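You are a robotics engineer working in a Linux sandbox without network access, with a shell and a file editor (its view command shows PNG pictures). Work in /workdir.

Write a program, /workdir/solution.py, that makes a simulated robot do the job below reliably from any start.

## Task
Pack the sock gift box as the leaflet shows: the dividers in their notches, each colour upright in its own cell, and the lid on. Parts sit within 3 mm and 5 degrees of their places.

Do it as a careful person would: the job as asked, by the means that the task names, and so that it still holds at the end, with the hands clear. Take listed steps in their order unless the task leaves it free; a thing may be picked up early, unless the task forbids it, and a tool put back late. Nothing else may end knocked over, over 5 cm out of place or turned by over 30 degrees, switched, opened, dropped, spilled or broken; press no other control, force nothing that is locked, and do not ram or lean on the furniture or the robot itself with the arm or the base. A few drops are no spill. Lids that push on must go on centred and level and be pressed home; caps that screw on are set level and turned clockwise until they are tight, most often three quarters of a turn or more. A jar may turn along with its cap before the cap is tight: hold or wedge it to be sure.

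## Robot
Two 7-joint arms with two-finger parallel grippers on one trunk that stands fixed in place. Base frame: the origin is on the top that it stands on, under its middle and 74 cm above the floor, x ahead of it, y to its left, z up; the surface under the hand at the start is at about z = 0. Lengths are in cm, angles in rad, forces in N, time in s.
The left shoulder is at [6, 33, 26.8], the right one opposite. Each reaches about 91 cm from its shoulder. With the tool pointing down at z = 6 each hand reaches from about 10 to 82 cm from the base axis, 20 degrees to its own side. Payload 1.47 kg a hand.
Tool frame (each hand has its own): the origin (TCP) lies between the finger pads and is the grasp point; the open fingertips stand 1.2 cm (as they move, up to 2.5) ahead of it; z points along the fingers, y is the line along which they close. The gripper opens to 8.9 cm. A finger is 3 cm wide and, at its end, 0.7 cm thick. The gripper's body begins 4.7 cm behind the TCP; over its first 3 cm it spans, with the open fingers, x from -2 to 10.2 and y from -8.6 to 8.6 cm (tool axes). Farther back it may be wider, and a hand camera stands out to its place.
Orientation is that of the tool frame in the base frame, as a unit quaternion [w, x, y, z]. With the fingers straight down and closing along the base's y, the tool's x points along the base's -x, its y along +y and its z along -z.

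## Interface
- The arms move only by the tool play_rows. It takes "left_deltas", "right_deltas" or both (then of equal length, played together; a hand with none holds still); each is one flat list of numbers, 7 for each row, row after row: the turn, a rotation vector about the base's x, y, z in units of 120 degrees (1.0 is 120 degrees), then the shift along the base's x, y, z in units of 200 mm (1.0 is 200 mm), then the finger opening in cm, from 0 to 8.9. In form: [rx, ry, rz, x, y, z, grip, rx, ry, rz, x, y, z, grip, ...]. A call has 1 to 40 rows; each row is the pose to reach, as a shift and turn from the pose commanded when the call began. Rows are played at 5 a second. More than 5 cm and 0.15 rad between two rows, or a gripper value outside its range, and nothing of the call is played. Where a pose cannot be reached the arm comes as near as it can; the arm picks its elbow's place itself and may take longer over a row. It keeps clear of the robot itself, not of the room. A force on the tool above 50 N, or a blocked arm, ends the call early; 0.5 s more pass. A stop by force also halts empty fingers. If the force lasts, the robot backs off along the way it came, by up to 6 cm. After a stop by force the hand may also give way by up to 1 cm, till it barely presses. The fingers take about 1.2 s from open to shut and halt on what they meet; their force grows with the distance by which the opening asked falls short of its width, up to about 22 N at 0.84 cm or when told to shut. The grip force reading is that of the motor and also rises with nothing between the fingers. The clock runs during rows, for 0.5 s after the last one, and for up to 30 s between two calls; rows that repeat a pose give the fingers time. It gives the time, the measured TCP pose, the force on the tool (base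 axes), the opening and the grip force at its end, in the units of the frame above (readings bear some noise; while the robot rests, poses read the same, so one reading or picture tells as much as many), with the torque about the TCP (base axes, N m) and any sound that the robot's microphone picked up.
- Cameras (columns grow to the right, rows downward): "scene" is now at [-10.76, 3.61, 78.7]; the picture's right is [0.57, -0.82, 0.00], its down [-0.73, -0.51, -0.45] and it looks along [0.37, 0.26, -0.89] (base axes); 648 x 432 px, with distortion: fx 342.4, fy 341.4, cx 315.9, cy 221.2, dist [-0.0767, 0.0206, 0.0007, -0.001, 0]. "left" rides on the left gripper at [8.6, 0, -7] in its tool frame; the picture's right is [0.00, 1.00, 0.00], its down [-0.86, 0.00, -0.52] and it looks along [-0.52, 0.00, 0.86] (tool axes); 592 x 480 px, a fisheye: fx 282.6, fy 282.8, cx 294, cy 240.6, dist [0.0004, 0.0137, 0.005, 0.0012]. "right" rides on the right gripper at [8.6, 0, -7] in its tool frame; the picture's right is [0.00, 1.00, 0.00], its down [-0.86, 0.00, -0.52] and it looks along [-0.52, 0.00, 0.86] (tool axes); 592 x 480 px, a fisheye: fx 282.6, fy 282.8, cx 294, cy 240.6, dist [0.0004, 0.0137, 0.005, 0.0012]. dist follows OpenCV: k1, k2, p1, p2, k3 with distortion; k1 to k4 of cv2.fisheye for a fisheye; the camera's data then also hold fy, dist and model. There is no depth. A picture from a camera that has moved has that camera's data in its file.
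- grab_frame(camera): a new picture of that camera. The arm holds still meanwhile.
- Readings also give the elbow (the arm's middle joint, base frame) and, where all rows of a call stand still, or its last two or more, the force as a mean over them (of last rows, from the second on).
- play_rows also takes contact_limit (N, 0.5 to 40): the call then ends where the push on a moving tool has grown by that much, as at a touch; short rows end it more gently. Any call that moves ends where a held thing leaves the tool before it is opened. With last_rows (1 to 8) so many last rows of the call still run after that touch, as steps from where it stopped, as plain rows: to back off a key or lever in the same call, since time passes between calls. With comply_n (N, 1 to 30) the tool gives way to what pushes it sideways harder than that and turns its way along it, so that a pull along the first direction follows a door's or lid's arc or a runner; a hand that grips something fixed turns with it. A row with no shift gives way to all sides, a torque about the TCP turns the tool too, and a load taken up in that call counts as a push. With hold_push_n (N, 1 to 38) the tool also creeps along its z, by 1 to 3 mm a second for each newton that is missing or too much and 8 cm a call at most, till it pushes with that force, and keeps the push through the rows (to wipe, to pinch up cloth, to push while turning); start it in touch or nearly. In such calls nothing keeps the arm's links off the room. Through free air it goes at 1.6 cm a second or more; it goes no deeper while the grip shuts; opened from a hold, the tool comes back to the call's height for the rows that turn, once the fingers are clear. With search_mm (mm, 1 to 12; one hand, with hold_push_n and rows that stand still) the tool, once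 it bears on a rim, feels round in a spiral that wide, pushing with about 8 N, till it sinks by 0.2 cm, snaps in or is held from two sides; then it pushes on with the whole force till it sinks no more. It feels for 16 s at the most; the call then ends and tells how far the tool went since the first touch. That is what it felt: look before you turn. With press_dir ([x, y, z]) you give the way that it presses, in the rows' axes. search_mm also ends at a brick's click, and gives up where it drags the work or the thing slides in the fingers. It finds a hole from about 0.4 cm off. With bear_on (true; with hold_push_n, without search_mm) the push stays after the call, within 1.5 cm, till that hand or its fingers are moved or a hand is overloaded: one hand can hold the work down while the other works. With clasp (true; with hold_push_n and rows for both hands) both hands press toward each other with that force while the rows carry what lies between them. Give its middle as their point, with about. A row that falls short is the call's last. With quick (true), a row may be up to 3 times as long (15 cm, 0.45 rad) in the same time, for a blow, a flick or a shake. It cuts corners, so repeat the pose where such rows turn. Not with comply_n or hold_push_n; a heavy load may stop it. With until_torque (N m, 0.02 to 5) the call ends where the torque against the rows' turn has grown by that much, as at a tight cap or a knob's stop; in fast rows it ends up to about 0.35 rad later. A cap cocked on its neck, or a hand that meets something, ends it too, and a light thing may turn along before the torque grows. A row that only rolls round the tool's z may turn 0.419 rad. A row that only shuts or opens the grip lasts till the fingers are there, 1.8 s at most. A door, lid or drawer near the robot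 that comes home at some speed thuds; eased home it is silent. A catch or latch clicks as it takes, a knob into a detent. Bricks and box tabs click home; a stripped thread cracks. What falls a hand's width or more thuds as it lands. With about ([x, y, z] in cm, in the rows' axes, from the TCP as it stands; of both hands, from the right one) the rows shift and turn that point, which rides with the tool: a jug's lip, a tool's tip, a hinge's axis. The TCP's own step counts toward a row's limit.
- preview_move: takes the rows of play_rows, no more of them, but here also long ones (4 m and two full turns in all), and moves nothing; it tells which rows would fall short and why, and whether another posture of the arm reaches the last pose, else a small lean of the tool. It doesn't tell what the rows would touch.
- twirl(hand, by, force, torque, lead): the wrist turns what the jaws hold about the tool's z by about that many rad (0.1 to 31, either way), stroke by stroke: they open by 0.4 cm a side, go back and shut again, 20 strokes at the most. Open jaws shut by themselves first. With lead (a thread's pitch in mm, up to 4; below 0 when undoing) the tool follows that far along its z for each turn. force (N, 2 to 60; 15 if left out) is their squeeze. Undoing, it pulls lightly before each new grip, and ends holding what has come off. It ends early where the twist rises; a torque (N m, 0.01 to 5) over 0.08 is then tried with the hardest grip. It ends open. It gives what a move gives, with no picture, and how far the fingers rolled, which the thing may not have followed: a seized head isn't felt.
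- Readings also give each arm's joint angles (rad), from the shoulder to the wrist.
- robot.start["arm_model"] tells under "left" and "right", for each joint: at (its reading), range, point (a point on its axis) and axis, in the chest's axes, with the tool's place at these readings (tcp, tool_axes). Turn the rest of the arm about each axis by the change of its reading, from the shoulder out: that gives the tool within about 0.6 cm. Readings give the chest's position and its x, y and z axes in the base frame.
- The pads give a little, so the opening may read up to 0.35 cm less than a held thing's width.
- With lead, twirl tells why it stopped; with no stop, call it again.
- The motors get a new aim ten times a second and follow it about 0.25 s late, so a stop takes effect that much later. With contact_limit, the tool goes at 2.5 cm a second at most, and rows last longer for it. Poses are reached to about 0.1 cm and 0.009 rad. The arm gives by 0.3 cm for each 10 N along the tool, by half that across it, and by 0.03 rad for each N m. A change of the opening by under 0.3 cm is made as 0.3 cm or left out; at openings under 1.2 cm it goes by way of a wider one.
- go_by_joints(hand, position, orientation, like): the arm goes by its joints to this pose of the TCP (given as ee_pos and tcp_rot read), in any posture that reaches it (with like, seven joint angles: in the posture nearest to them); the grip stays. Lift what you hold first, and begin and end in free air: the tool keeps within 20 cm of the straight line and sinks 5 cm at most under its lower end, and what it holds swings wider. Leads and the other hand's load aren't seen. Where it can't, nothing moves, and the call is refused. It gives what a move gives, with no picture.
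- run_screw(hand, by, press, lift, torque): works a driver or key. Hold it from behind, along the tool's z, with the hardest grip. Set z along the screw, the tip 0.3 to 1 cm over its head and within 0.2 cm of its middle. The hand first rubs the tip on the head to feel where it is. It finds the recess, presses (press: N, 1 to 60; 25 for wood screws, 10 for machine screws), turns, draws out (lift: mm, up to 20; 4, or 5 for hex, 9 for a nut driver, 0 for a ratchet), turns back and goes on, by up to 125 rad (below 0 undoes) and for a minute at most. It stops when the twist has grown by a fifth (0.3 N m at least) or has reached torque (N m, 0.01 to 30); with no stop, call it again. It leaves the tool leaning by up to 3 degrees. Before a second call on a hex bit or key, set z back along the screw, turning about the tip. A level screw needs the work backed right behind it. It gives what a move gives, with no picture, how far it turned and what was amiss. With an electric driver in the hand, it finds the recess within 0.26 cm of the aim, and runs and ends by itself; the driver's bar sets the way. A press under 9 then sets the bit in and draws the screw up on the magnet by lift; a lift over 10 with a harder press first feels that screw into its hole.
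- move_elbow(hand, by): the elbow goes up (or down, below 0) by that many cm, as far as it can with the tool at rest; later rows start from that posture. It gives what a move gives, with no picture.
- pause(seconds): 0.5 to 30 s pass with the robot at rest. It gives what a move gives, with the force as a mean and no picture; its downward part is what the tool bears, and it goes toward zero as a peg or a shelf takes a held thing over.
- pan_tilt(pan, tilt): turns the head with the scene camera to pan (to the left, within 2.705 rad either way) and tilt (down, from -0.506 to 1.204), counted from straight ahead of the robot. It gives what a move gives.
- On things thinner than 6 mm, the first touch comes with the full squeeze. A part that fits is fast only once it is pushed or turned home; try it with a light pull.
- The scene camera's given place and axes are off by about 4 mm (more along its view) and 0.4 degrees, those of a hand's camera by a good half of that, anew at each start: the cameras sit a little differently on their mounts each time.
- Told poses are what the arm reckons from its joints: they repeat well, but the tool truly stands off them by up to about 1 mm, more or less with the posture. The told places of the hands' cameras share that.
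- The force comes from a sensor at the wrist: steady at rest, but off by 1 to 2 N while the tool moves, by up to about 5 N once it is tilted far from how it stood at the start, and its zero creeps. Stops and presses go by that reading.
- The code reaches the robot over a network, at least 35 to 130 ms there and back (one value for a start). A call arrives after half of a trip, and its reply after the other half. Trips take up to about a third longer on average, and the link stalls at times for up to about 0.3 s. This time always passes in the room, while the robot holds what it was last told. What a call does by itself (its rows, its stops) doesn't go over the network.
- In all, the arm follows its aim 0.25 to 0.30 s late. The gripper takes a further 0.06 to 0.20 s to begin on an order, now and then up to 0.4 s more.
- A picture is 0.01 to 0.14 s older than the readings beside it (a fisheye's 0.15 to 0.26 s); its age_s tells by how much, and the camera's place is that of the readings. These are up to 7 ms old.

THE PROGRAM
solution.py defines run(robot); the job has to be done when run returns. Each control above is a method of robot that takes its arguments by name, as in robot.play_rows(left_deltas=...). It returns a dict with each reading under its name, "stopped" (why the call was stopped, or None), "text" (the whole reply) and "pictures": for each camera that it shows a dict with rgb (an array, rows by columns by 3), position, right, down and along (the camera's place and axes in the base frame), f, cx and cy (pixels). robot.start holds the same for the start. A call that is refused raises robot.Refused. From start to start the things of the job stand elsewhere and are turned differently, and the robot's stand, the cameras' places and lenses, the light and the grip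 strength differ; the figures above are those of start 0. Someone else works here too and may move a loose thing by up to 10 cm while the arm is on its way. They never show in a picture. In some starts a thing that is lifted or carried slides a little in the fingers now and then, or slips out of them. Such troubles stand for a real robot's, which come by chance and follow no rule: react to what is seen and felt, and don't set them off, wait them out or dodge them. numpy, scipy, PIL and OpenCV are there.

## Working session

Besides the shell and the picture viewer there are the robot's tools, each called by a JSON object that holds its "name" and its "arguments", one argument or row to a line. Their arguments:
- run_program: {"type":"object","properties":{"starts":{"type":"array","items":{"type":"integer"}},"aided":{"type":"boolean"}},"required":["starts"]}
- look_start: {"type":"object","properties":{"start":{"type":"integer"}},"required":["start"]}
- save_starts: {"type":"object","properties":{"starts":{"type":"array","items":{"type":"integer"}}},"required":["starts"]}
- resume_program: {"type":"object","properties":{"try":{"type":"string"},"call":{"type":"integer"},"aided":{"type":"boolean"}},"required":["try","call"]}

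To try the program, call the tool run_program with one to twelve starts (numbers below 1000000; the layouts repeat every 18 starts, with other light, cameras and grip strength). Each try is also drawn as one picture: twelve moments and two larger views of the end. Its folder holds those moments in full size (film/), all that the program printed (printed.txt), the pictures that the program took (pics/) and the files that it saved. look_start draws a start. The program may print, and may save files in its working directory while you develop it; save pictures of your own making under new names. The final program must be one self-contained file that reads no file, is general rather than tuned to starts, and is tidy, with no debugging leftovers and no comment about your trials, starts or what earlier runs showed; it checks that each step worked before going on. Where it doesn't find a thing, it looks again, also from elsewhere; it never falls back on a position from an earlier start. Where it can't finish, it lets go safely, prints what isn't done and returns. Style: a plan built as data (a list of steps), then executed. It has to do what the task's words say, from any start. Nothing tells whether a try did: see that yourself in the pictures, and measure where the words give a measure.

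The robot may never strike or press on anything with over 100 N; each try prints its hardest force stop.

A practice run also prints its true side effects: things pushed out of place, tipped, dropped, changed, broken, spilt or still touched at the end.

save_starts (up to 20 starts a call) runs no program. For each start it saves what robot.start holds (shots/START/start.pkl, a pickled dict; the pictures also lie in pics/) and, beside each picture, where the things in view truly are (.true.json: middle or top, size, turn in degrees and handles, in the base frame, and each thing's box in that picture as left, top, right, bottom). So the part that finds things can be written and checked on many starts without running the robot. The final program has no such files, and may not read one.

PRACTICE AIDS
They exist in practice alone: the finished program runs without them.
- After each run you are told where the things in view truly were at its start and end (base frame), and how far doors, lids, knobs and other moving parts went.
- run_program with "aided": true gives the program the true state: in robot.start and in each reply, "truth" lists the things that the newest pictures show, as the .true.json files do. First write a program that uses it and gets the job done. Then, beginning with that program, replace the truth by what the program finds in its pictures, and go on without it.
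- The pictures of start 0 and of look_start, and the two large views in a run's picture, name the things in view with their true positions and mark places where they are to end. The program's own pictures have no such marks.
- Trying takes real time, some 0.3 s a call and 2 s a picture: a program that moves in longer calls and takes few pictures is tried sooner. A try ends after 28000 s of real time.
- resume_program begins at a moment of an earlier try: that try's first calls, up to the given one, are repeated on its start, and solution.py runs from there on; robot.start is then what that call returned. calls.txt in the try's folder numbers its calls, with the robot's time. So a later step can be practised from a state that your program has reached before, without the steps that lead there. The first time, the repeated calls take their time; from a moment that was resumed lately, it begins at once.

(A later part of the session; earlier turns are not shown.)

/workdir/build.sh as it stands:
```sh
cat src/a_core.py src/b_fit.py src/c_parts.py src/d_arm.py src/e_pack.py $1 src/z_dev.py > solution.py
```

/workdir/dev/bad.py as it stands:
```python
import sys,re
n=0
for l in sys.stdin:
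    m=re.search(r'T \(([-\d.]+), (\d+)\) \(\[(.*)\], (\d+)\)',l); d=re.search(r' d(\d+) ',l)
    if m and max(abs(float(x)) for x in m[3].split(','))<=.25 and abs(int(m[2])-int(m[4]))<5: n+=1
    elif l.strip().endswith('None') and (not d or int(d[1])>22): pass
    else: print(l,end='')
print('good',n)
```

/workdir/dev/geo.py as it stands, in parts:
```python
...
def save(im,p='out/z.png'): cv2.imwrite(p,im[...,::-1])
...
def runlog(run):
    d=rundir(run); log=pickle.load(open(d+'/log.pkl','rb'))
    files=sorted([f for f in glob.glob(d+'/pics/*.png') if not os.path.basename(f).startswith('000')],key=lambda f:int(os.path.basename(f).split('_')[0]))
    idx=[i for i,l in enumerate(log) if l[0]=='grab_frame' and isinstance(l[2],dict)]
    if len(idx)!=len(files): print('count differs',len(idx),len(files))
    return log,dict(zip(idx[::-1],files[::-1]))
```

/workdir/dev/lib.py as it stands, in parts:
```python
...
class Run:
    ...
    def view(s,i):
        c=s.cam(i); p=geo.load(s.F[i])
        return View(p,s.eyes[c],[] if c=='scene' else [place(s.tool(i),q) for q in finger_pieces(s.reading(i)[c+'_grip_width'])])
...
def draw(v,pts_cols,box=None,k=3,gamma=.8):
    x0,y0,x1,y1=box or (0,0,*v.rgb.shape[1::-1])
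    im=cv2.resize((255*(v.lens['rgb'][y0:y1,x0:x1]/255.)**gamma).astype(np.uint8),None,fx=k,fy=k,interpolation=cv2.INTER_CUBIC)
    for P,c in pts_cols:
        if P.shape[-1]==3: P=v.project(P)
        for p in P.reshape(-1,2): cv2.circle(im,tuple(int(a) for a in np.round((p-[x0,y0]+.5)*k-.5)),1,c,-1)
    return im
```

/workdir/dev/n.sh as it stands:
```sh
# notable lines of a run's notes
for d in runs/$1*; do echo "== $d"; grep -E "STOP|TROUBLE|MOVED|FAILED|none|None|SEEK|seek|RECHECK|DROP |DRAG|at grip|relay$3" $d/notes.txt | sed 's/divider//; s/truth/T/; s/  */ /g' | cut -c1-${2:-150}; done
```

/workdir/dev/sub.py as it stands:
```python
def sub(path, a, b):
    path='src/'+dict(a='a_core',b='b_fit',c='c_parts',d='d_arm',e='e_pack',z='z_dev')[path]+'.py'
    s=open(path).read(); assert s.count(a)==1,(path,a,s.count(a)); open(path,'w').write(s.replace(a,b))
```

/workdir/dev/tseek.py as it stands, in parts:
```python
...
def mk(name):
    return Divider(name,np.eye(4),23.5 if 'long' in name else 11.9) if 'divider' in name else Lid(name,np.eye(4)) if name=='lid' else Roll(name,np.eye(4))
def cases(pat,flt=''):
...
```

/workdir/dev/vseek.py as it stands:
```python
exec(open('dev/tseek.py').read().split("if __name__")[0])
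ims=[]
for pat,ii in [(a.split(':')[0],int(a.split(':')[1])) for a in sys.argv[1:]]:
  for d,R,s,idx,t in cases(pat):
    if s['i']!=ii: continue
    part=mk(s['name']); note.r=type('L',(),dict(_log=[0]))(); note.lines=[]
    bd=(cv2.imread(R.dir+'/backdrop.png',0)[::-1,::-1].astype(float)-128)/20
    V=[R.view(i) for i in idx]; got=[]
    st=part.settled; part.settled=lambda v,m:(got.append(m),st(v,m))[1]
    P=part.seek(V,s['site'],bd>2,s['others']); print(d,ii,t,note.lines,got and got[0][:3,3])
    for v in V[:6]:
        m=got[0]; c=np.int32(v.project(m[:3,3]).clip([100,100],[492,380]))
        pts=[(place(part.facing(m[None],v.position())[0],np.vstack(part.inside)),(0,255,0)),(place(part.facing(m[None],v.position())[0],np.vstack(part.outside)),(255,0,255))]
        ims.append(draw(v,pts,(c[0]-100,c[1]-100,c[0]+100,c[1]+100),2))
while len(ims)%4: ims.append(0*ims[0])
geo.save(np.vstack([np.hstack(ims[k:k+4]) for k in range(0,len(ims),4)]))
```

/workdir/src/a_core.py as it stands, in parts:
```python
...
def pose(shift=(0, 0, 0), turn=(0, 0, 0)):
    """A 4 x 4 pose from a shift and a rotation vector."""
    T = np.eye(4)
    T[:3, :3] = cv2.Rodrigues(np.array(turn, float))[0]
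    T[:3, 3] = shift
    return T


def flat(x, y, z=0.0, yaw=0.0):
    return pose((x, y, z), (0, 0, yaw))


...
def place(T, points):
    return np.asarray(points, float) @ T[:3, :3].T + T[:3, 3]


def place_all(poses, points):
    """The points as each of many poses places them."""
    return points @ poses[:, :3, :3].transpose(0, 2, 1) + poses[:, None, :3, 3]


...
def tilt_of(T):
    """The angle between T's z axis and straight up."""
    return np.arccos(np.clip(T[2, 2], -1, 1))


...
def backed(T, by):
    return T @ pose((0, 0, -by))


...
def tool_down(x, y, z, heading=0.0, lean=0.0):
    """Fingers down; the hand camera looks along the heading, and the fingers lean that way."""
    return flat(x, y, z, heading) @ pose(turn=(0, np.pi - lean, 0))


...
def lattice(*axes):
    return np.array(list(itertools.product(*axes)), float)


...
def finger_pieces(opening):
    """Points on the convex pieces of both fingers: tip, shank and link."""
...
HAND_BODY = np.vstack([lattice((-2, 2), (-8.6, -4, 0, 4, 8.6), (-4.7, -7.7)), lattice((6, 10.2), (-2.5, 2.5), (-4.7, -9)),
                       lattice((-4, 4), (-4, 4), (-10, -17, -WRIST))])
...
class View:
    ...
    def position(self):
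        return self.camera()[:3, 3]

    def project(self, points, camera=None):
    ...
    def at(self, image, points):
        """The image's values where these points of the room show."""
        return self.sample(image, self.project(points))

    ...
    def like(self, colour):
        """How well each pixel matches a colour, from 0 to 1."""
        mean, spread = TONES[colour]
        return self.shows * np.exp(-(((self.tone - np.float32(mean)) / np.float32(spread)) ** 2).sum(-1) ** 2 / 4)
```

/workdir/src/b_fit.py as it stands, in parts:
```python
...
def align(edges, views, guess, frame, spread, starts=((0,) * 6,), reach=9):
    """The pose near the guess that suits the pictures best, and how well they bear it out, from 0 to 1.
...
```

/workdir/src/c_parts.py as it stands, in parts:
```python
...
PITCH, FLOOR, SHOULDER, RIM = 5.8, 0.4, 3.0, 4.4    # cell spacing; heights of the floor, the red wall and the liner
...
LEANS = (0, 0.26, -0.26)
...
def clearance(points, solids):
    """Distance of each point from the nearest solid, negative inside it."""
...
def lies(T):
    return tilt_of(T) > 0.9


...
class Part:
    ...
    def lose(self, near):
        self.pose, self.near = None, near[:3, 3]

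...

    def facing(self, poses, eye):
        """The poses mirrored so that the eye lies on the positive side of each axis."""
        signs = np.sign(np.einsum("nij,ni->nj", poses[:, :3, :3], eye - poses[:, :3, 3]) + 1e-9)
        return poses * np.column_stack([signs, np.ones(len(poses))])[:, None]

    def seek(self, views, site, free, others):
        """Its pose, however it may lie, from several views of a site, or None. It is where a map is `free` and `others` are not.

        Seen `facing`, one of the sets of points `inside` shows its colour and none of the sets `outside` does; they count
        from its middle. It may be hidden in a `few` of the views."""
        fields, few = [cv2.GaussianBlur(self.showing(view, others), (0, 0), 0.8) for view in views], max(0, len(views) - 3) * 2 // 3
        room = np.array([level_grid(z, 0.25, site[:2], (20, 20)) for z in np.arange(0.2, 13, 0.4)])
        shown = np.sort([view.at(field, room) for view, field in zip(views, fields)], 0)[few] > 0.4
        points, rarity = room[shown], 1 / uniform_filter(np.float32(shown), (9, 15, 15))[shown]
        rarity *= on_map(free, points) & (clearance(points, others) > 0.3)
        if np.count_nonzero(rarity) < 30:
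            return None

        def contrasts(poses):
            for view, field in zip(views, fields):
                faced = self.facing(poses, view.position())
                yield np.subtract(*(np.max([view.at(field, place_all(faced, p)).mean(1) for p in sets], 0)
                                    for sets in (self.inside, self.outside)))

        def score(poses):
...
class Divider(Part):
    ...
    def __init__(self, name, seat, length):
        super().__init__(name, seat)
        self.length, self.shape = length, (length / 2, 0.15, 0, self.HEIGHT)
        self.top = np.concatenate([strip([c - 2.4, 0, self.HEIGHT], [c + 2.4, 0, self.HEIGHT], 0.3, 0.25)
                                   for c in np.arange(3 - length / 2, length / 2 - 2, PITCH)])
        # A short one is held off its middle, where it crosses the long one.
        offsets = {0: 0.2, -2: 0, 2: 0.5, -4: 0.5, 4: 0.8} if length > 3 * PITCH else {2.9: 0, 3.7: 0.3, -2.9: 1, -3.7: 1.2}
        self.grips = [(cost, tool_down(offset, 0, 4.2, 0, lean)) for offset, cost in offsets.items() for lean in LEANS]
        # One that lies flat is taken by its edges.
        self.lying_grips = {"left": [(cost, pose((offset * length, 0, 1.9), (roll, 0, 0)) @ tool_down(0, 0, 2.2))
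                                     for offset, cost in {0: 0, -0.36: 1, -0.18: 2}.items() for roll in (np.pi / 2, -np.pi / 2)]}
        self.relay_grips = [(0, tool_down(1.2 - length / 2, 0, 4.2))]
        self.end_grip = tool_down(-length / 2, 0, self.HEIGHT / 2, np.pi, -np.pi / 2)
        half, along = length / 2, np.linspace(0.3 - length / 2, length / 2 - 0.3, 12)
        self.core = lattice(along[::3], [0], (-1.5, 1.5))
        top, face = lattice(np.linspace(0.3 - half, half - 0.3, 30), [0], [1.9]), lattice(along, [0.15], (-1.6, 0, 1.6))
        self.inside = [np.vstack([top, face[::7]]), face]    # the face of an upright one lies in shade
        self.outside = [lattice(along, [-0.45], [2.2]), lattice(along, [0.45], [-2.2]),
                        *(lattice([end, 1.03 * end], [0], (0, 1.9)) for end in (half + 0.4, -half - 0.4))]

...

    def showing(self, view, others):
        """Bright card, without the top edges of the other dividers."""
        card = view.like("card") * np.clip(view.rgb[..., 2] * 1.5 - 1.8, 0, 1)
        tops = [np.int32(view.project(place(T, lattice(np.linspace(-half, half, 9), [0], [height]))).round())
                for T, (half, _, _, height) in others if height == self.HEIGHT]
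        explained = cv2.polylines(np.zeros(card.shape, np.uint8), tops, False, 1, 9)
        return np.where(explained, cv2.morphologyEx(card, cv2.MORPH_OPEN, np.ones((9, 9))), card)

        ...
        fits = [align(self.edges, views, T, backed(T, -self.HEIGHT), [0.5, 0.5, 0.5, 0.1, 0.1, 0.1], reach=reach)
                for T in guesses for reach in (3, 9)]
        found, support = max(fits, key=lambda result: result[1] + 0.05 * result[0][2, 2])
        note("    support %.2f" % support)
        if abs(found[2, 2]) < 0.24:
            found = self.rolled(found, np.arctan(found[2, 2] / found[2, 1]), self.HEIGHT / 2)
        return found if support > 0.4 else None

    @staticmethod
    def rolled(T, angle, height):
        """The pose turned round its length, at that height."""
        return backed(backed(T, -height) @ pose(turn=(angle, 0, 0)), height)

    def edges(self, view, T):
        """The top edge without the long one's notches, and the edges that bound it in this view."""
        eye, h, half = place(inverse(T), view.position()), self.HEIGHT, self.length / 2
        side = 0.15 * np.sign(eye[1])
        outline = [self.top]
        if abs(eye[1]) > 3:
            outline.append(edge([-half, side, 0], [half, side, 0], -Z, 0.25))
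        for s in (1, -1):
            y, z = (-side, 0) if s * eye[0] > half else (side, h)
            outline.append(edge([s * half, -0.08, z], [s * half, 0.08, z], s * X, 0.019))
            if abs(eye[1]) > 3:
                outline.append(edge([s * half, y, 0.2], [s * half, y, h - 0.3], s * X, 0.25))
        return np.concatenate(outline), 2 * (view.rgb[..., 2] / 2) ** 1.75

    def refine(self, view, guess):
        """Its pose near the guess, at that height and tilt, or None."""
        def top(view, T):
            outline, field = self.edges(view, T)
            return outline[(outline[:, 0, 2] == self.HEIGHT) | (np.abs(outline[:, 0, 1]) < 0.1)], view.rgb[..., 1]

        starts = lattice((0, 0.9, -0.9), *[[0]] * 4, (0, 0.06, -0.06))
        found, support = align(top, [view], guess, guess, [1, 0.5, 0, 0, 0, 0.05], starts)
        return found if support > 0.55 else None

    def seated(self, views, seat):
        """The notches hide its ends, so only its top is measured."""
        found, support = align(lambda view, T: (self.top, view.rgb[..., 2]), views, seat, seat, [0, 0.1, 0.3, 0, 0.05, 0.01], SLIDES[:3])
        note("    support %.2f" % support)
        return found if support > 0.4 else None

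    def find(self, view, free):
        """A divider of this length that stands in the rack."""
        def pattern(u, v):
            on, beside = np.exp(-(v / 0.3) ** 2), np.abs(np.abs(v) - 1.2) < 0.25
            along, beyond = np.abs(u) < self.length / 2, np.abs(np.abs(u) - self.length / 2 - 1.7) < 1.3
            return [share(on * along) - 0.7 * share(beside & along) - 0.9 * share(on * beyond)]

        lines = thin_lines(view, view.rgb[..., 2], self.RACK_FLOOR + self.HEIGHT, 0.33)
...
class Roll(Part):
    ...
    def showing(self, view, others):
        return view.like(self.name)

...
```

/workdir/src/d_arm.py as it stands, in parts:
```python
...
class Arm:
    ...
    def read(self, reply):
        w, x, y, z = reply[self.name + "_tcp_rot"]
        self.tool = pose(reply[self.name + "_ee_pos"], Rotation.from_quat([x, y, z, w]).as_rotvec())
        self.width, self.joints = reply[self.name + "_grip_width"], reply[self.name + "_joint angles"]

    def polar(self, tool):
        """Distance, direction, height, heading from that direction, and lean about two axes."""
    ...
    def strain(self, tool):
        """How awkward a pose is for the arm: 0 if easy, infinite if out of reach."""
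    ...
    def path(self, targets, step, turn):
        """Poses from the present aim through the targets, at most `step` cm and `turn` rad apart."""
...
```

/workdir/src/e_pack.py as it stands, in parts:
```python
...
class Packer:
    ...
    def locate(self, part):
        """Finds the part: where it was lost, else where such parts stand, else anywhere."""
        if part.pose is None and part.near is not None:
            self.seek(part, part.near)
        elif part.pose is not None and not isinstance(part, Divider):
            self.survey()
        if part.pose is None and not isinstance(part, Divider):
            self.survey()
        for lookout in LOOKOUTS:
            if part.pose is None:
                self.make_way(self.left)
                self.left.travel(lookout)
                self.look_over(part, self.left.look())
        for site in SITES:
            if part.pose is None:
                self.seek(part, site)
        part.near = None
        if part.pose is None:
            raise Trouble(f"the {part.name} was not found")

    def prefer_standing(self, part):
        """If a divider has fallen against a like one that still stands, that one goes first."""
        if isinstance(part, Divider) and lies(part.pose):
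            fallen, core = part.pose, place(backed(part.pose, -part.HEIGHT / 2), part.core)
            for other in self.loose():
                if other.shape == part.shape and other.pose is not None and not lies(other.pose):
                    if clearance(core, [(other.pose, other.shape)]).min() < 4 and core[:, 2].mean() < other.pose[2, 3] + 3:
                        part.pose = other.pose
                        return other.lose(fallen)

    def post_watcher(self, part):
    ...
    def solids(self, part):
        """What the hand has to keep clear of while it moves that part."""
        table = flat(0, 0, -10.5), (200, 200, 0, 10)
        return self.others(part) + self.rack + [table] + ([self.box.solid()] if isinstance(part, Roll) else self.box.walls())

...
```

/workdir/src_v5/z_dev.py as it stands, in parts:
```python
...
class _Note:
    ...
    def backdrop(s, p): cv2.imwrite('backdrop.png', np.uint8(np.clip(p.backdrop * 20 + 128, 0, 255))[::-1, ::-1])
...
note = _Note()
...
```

View /workdir/out/z.png

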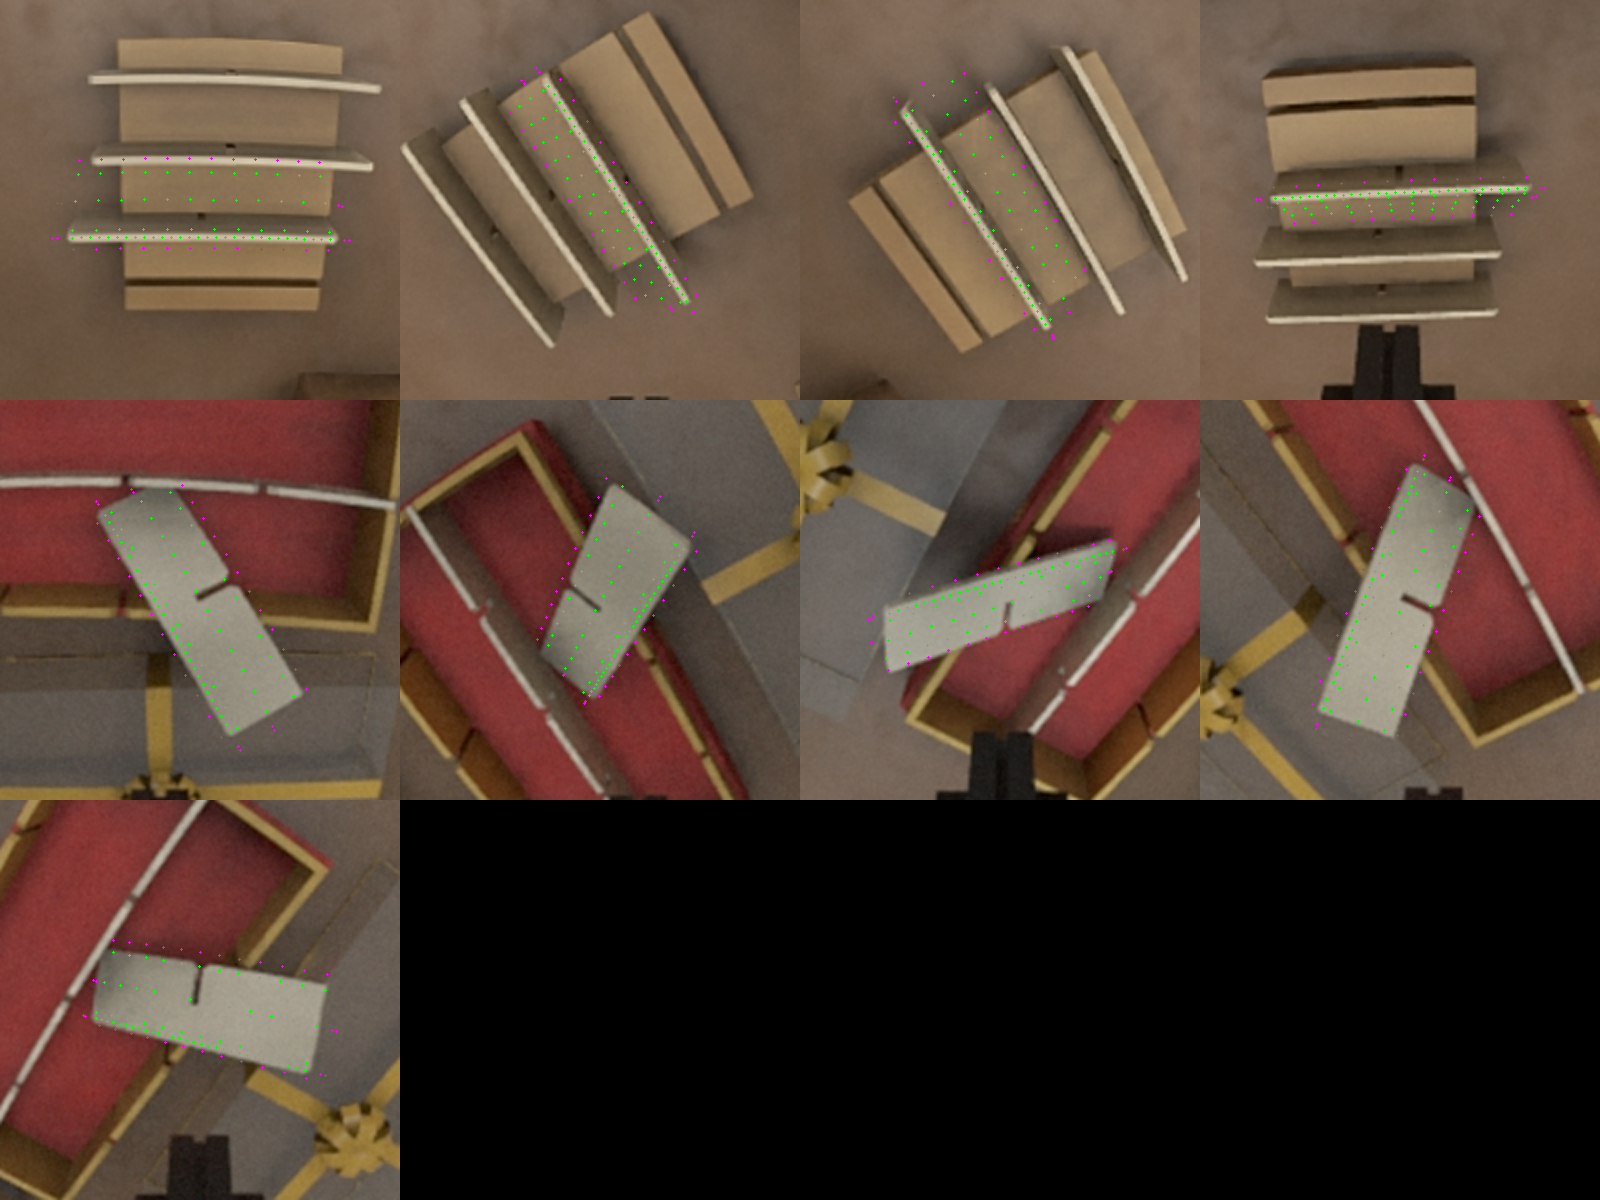

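```bash
cd /workdir; sh build.sh; cat > dev/off.py <<'E'
# offline packer at a recorded seek
exec(open('dev/tseek.py').read().split("if __name__")[0])
class Fake:
    Refused=Exception
    def __init__(s,st): s.start=st
    def preview_move(s,**k): return dict(text='')
def packer_at(pat,ii):
    for d,R,s,idx,t in cases(pat):
        if s['i']!=ii: continue
        part=mk(s['name']); part.seat=flat(0,0,FLOOR) if 'long' in s['name'] else flat(PITCH,0,FLOOR,np.pi/2)
        p=Packer(Fake(R.log[0][2]),[part]); p.box.pose=s['box']; p.others=lambda part:s['others']
        p.backdrop=(cv2.imread(R.dir+'/backdrop.png',0)[::-1,::-1].astype(float)-128)/20; p.backdrop[p.backdrop>6]=20
        V=[R.view(i) for i in idx]
        part.pose=part.seek(V,s['site'],p.backdrop>2,s['others'])
        return p,part,R,V
E
cat > /tmp/a.py <<'E'
exec(open('dev/off.py').read())
p,part,R,V=packer_at('026_start54',104); print(part.pose)
arm=p.left; S=p.solids(part)
for c,g in part.lying_grips['left']:
  for turn in part.turns:
    T=part.pose@turn@g
    if T[2,2]<0: print(c,T[:3,3],T[:3,2],'strain %.1f'%arm.strain(T),'gap %.2f'%clearance(place(T,np.vstack(finger_pieces(5))),S).min(),'room %.1f'%clearance(place(T,HAND_BODY),S).min(),arm.polar(T))
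E
python /tmp/a.py; python dev/vseek.py 026_start56:164 2>&1 | head -2;  python - <<'E'
import sys; sys.path.insert(0,'dev')
import geo
log,F=geo.runlog('26_56'); print([i for i in sorted(F) if 74<=i<=95])
E
```

```text
[[ 0.699 -0.627  0.343 29.349]
 [ 0.493  0.075 -0.867 34.395]
 [ 0.518  0.775  0.361  3.525]
 [ 0.     0.     0.     1.   ]]
0 [28.621 32.913  5.917] [ 0.627 -0.075 -0.775] strain inf gap 0.41 room -1.7 [22.611 -0.003  5.917 -2.648  0.391  0.561]
0 [28.621 32.913  5.917] [ 0.627 -0.075 -0.775] strain inf gap 0.41 room -1.7 [22.611 -0.003  5.917  0.493 -0.391 -0.561]
1 [31.616 35.023  8.137] [ 0.627 -0.075 -0.775] strain inf gap 0.10 room 1.9 [25.687  0.079  8.137 -2.731  0.391  0.561]
1 [25.625 30.803  3.698] [ 0.627 -0.075 -0.775] strain inf gap -0.05 room -4.8 [19.737 -0.111  3.698  0.601 -0.391 -0.561]
2 [30.118 33.968  7.027] [ 0.627 -0.075 -0.775] strain inf gap 0.06 room 0.1 [24.128  0.041  7.027 -2.692  0.391  0.561]
2 [27.123 31.858  4.807] [ 0.627 -0.075 -0.775] strain inf gap 0.02 room -3.4 [21.143 -0.054  4.807  0.544 -0.391 -0.561]
026_start56 164 {'name': 'short divider', 'centre': [32.4, 56.8, 2.5], 'size': [11.9, 0.3, 3.8], 'yaw': -90.0, 'tilt': 90, 'foot_top_z': [2.3, 2.6]} ['0     seek 0.45 21278 [0.251 0.593]'] []
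Traceback (most recent call last):
[83, 86]
```

```bash
cd /workdir; grep -E "^(9[0-9]|1[01][0-9]) " runs/026_start56/notes.txt | cut -c1-100; cat > /tmp/a.py <<'E'
exec(open('dev/off.py').read())
for d,R,s,idx,t in cases('026_start56'):
    if s['i']<125 and len(idx)>2: break
part=mk('short divider'); ims=[]; fs=[]
for i in idx:
    v=R.view(i); c=np.int32(v.project(np.array(t['centre'])).clip([100,100],[492,380])); b=(c[0]-100,c[1]-100,c[0]+100,c[1]+100)
    ims.append(draw(v,[],b,2)); f=np.dstack([part.showing(v,s['others']),v.like('card'),v.like('card')])[b[1]:b[3],b[0]:b[2]]
    fs.append(cv2.resize(np.uint8(255*f),None,fx=2,fy=2))
    print(v.at(v.rgb,np.array([t['centre']])+[[0,2,0]]),v.at(v.tone,np.array([t['centre']])+[[0,2,0]]))
geo.save(np.vstack([np.hstack(ims),np.hstack(fs)]))
E
python /tmp/a.py
```

```text
95     seek 0.46 20365 [0.06 0.81]
95   SEEK short divider [31.   59.37 13.22] None truth [([27.6, 56.5, 3.1], -90.0, 0), ([32.4, 56.8,
111     seek 0.50 10471 [0.29 0.46 0.35 0.83]
111   SEEK short divider [31.   59.37 13.22] None truth [([27.6, 56.5, 3.1], -90.0, 0), ([32.4, 56.8
[[2.102 2.524 2.804]] [[-0.183 -0.105  0.9  ]]
[[1.947 2.329 2.617]] [[-0.179 -0.117  0.824]]
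[[1.915 2.294 2.566]] [[-0.181 -0.112  0.807]]
[[1.842 2.206 2.46 ]] [[-0.18  -0.109  0.768]]
```

View /workdir/out/z.png

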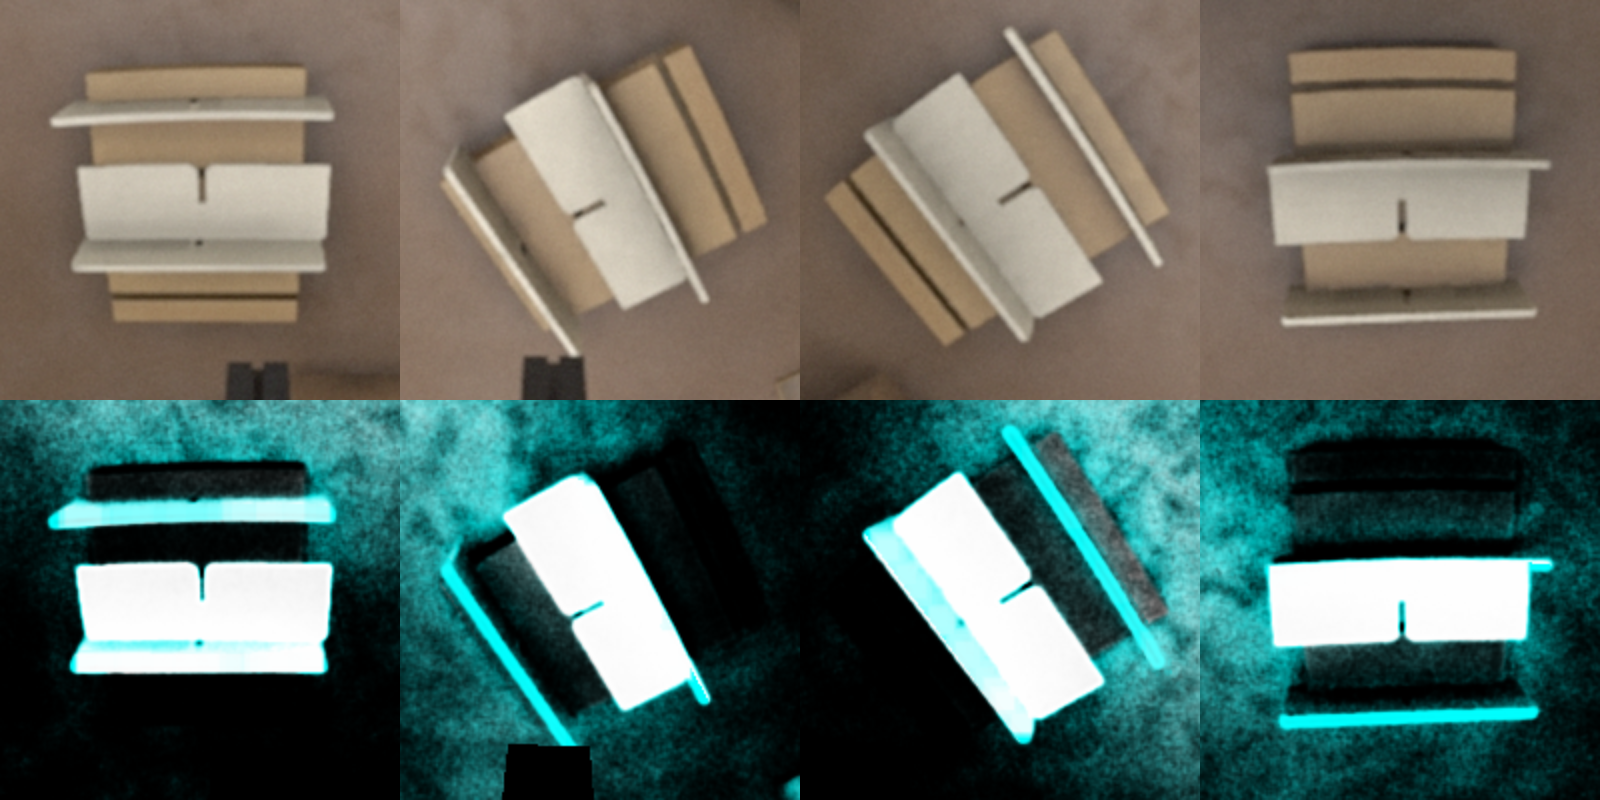

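```bash
cd /workdir; cat > /tmp/e.py <<'E'
exec(open('dev/sub.py').read())
s=open('src/c_parts.py').read()
a=s.index('    def showing(self, view, others):\n        """Bright card'); b=s.index('    @staticmethod\n    def rolled')
s=s[:a]+'''    @staticmethod
    def card(view):
        return view.like("card") * np.clip(view.rgb[..., 2] * 1.5 - 1.8, 0, 1)

    def showing(self, view, others):
        """The other dividers' top edges do not speak for it, and nothing of them speaks against it."""
        card = self.card(view)
        tops, bodies = np.zeros((2, *card.shape), np.uint8)
        for T, (half, _, _, height) in others:
            if height == self.HEIGHT:
                top, foot = (np.int32(view.project(place(T, lattice(np.linspace(-half, half, 9), [0], [z]))).round()) for z in (height, 0))
                cv2.polylines(tops, [top], False, 1, 9)
                cv2.fillPoly(bodies, [np.vstack([top, foot[::-1]])], 1)
        return np.where(tops, cv2.morphologyEx(card, cv2.MORPH_OPEN, np.ones((9, 9))), card), np.where(tops | bodies, 0, card)

    def settled(self, views, middle):
        """Its pose from that of its middle. If its face is in shade, it stands upright; if it lies, its slots tell which edge is the top."""
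        def slots(T):
            points = lattice((-PITCH, 0, PITCH), [0], (2.6, 3, 3.4)) if self.length > 3 * PITCH else lattice([0], [0], (0.4, 0.8, 1.2))
            return min(np.mean([view.at(view.rgb[..., 2], place(T, points + x * X)) for view in views]) for x in np.arange(-0.4, 0.5, 0.1))

        both = [backed(middle @ pose(turn=(roll, 0, 0)), self.HEIGHT / 2) for roll in (0, np.pi)]
        lit = np.mean([view.at(self.card(view), place(middle, self.inside[1])) for view in views]) > 0.6
        leans = lit and tilt_of(min(both, key=tilt_of)) > 0.25
        guess = min(both, key=slots if lit and lies(min(both, key=tilt_of)) else tilt_of)
        if not leans:
            guess = self.rolled(guess, -np.arctan(guess[2, 1] / guess[2, 2]), self.HEIGHT)
        spread = [0.5, 0.5, 0.5, 0.1 * leans, 0.1, 0.1]
        found, support = max((align(self.edges, views, guess, backed(guess, -self.HEIGHT), spread, reach=reach) for reach in (3, 9)),
                             key=lambda result: result[1])
        note("    support %.2f" % support, lit)
        found = found if support > 0.5 else guess
        return self.rolled(found, np.arctan(found[2, 2] / found[2, 1]), self.HEIGHT / 2) if abs(found[2, 2]) < 0.17 else found

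'''+s[b:]
open('src/c_parts.py','w').write(s)
sub('c','''    def showing(self, view, others):
        return view.like(self.name)

''','')
sub('c','''    def showing(self, view, others):
        return view.like("ribbon")
''','''    def showing(self, view, others):
        return [view.like("ribbon")] * 2
''')
sub('c','''    def facing(self, poses, eye):
        """The poses mirrored''','''    def showing(self, view, others):
        """Where its colour shows: one image for the points `inside` and one for those `outside`."""
        return [view.like(self.name)] * 2

    def facing(self, poses, eye):
        """The poses mirrored''')
sub('c','''        fields, few = [cv2.GaussianBlur(self.showing(view, others), (0, 0), 0.8) for view in views], max(0, len(views) - 3) * 2 // 3
''','''        fields = [[cv2.GaussianBlur(image, (0, 0), 0.8) for image in self.showing(view, others)] for view in views]
        few = max(0, len(views) - 3) * 2 // 3
''')
sub('c','''        shown = np.sort([view.at(field, room) for view, field in zip(views, fields)], 0)[few] > 0.4''',
'''        shown = np.sort([view.at(images[0], room) for view, images in zip(views, fields)], 0)[few] > 0.4''')
sub('c','''            for view, field in zip(views, fields):
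                faced = self.facing(poses, view.position())
                yield np.subtract(*(np.max([view.at(field, place_all(faced, p)).mean(1) for p in sets], 0)
                                    for sets in (self.inside, self.outside)))
''','''            for view, images in zip(views, fields):
                faced = self.facing(poses, view.position())
                yield np.subtract(*(np.max([view.at(image, place_all(faced, points)).mean(1) for points in sets], 0)
                                    for image, sets in zip(images, (self.inside, self.outside))))
''')
sub('c','''        self.grips = [(cost, tool_down(offset, 0, 4.2, 0, lean)) for offset, cost in offsets.items() for lean in LEANS]
''','''        self.grips = [(cost, tool_down(offset, 0, 4.2, 0, lean)) for offset, cost in offsets.items() for lean in LEANS]
        self.grips += [(cost + 3, tool_down(offset, 0, 5.2)) for offset, cost in offsets.items()]
''')
sub('c','''        self.lying_grips = {"left": [(cost, pose((offset * length, 0, 1.9), (roll, 0, 0)) @ tool_down(0, 0, 2.2))
                                     for offset, cost in {0: 0, -0.36: 1, -0.18: 2}.items() for roll in (np.pi / 2, -np.pi / 2)]}
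''','''        self.lying_grips = {"left": [(cost, pose((offset * length, 0, 1.9), (roll, 0, 0)) @ backed(tool_down(0, 0, 0, 0, lean), 2.2))
                                     for offset, cost in {0: 0, -0.36: 1, -0.18: 2}.items()
                                     for roll in (np.pi / 2, -np.pi / 2) for lean in (0, 0.3, 0.6)]}
''')
sub('e','''                        part.pose = other.pose
                        return other.lose(fallen)
''','''                        part.pose, other.pose = other.pose, fallen
                        return
''')
sub('e','''        """Finds the part: where it was lost, else where such parts stand, else anywhere."""
''','''        """Finds the part: where it was lost, else where such parts stand, else anywhere."""
        if isinstance(part, Divider) and part.pose is not None and lies(part.pose):
            part.lose(part.pose)
''')
E
python /tmp/e.py; sh build.sh
(python dev/tseek.py '02[56]_start[23]*' divider > /tmp/s1.txt 2>&1 & python dev/tseek.py '02[56]_start[456]*' divider > /tmp/s2.txt 2>&1; wait); cat /tmp/s1.txt /tmp/s2.txt | python dev/bad.py
```

```text
2620 266 short 2 0.82 0.61 d1 T (3.1, 0) ([0.5, 0.1, -0.1], 13)
2620 509 short 4 0.75 0.59 d2 T (2.9, 73) ([-0.1, 0.0, -0.2], 79)
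2550 276 short 2 0.93 0.67 d1 T (3.1, 0) ([-3.9, -0.7, -0.6], 90)
2551 65 long  3 0.32 d6 T (0.2, 90) None
2552 254 short 2 0.91 0.78 d2 T (3.1, 7) ([0.2, -0.0, 0.0], 0)
2650 64 long  2 0.95 0.49 d2 T (0.2, 90) ([-0.4, 0.1, 0.9], 47)
2650 197 short 3 0.81 0.44 d1 T (5.8, 14) ([0.1, -0.3, -0.3], 6)
2650 210 short 6 0.89 0.59 d1 T (5.8, 14) ([0.1, -0.3, -0.0], 5)
2653 426 short 2 0.76 0.35 d20 T (0.2, 90) ([0.5, -0.2, 1.2], 20)
2656 147 short 6 0.60 0.08 d27 T (2.5, 90) ([4.2, -5.5, 3.3], 40)
2656 164 short 2 0.79 0.41 d7 T (2.5, 90) ([0.1, -0.2, 5.0], 42)
2657 98 short 3 0.97 0.51 d2 T (2.9, 73) ([0.0, 0.1, 0.1], 67)
2657 110 short 6 1.02 0.59 d2 T (2.9, 73) ([0.0, 0.1, 0.0], 68)
2657 308 short 6 0.94 0.39 d2 T (2.8, 75) ([-0.2, 0.1, -0.3], 103)
2657 328 short 2 1.00 0.65 d2 T (2.8, 76) ([0.0, 0.1, 0.0], 70)
2657 344 short 5 0.97 0.66 d2 T (2.8, 76) ([0.0, 0.0, 0.1], 70)
2657 399 short 2 0.94 0.67 d2 T (2.9, 74) ([0.0, 0.1, 0.0], 67)
2657 578 short 2 0.99 0.67 d2 T (2.8, 77) ([-0.1, 0.1, 0.1], 71)
2657 591 short 5 1.00 0.66 d2 T (2.8, 77) ([-0.1, 0.1, 0.1], 71)
2658 97 short 3 0.74 0.61 d2 T (4.2, 0) ([-0.8, -0.3, 0.3], 29)
2659 66 long  3 0.57 0.34 d29 T (6.0, 20) ([15.3, -24.7, -2.9], 28)
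2659 72 long  5 0.64 0.44 d2 T (6.0, 20) ([-0.3, -1.2, 1.1], 19)
2660 92 short 3 0.87 0.53 d1 T (5.7, 40) ([0.1, -1.1, -0.6], 16)
2661 91 short 3 0.87 0.67 d2 T (2.8, 84) ([-0.1, 0.1, 0.0], 90)
2661 103 short 6 0.98 0.67 d2 T (2.8, 84) ([-0.1, 0.1, -0.0], 90)
good 110
```

```bash
cd /workdir; for s in 58 59; do sh dev/n.sh 026_start$s 130 "|SLIP| cost " | grep -v -E "seek [01]|slipped from" | head -24; done;  python dev/vseek.py 026_start59:72 026_start60:92 026_start58:97 | cut -c1-250
```

```text
== runs/026_start58
33 long left cost 0.1 
62 short left cost 1.6 
71 DROP short 1 1 [18.64, 43.96, 12.98]
72 SLIP short left [18.64 43.96 12.98]
97 SEEK short [12.53 41.56 2.83] (([13.39, 41.85, 4.49]), 29) T [([14.2, 42.2, 4.2], -74.0, 0), ([16.9, 43.2, 3.1], -72.0, 0), ([2
106 SEEK short [14.25 42.1 2.28] (([14.27, 42.11, 4.18]), 1) T [([14.2, 42.2, 4.2], -74.0, 0), ([16.9, 43.2, 3.1], -72.0, 0), ([20
109 short left cost 1.5 
139 short left cost 0.6 
169 short left cost 0.1 
178 DROP short 1 4 [25.27, 40.7, 12.82]
179 SLIP short left [25.27 40.7 12.82]
203 SEEK short [22.95 41.54 2.46] (([24.84, 41.36, 2.46]), 90) T [([24.8, 41.4, 2.5], -95.0, 90)]
214 SEEK short [22.95 41.53 2.49] (([24.84, 41.35, 2.49]), 90) T [([24.8, 41.4, 2.5], -95.0, 90)]
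218 short left cost 0.0 relay
246 TROUBLE the left hand met something
256 BOX MOVED [24.9 19.45] [18.63 13.15]
258 IN HAND: none
258 TROUBLE the short cannot be made out in the hand
288 SEEK short [26.08 38.3 0.15] (([27.95, 37.95, 0.15]), 90) T [([27.9, 38.0, 0.2], -100.0, 90)]
300 SEEK short [26.07 38.28 0.13] (([27.94, 37.93, 0.13]), 90) T [([27.9, 38.0, 0.2], -100.0, 90)]
304 short left cost 1.5 relay
== runs/026_start59
33 long left cost 0.4 
42 DROP long 1 6 [33.65, 36.15, 12.36]
43 SLIP long left [33.65 36.15 12.36]
66 SEEK long [51.65 19.78 0.06] (([52.61, 19.75, 1.7 ]), 30) T []
72 SEEK long [36.38 43.04 5.24] (([36.34, 43.7 , 7.02]), 21) T [([36.7, 45.1, 6.0], -89.0, 20)]
76 long left cost 0.8 
91 IN HAND: none
91 TROUBLE the long cannot be made out in the hand
103 IN HAND: none
103 TROUBLE the long cannot be made out in the hand
130 SEEK long [36.3 44.47 4.2 ] (([36.29, 45.14, 5.97]), 21) T [([36.4, 45.1, 6.0], -88.0, 21)]
143 SEEK long [36.3 44.46 4.21] (([36.29, 45.14, 5.98]), 21) T [([36.4, 45.1, 6.0], -88.0, 21)]
147 long left cost 0.8 
175 short left cost 0.0 
184 DROP short 1 15 [29.46, 25.14, 12.01]
185 SLIP short left [29.46 25.14 12.01]
209 SEEK short [27.12 25.23 2.44] (([26.9 , 25.22, 4.33]), 7) T [([27.0, 25.1, 4.2], 179.0, 7)]
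222 SEEK short [27.18 25.22 2.35] (([26.94, 25.22, 4.23]), 7) T [([27.0, 25.1, 4.2], 179.0, 7)]
226 short left cost 0.3 
254 short left cost 0.2 
263 SLIP short left [34.98 58.45 10.64]
284 SEEK short [33.79 61. 1.36] (([34.32, 61.03, 3.18]), 16) T [([28.0, 60.9, 3.1], -87.0, 0), ([34.9, 60.9, 3.1], -87.0, 0)]
296 SEEK short [33.63 60.86 1.38] (([34.24, 60.9 , 3.18]), 19) T [([28.0, 60.9, 3.1], -87.0, 0), ([34.9, 60.9, 3.1], -87.0, 0)]
026_start59 72 {'name': 'long divider', 'centre': [36.7, 45.1, 6.0], 'size': [23.5, 0.3, 3.8], 'yaw': -89.0, 'tilt': 20, 'foot_top_z': [0.1, 11.9]} ['0     seek 0.64 33688 [0.795 0.757 0.    0.58  0.231]', '0     support 0.44 True'] [36.443 43.884  7
026_start60 92 {'name': 'short divider', 'centre': [30.5, 24.1, 5.7], 'size': [11.9, 0.3, 3.8], 'yaw': -158.0, 'tilt': 40, 'foot_top_z': [2.5, 8.9]} ['0     seek 0.87 2313 [0.901 0.884 0.739]', '0     support 0.53 False'] [30.03  24.388  5.667]
026_start58 97 {'name': 'short divider', 'centre': [14.2, 42.2, 4.2], 'size': [11.9, 0.3, 3.8], 'yaw': -74.0, 'tilt': 0, 'foot_top_z': [2.3, 6.1]} ['0     seek 0.74 10314 [0.694 0.858 0.539]', '0     support 0.61 True'] [13.502 41.774  4.582]
```

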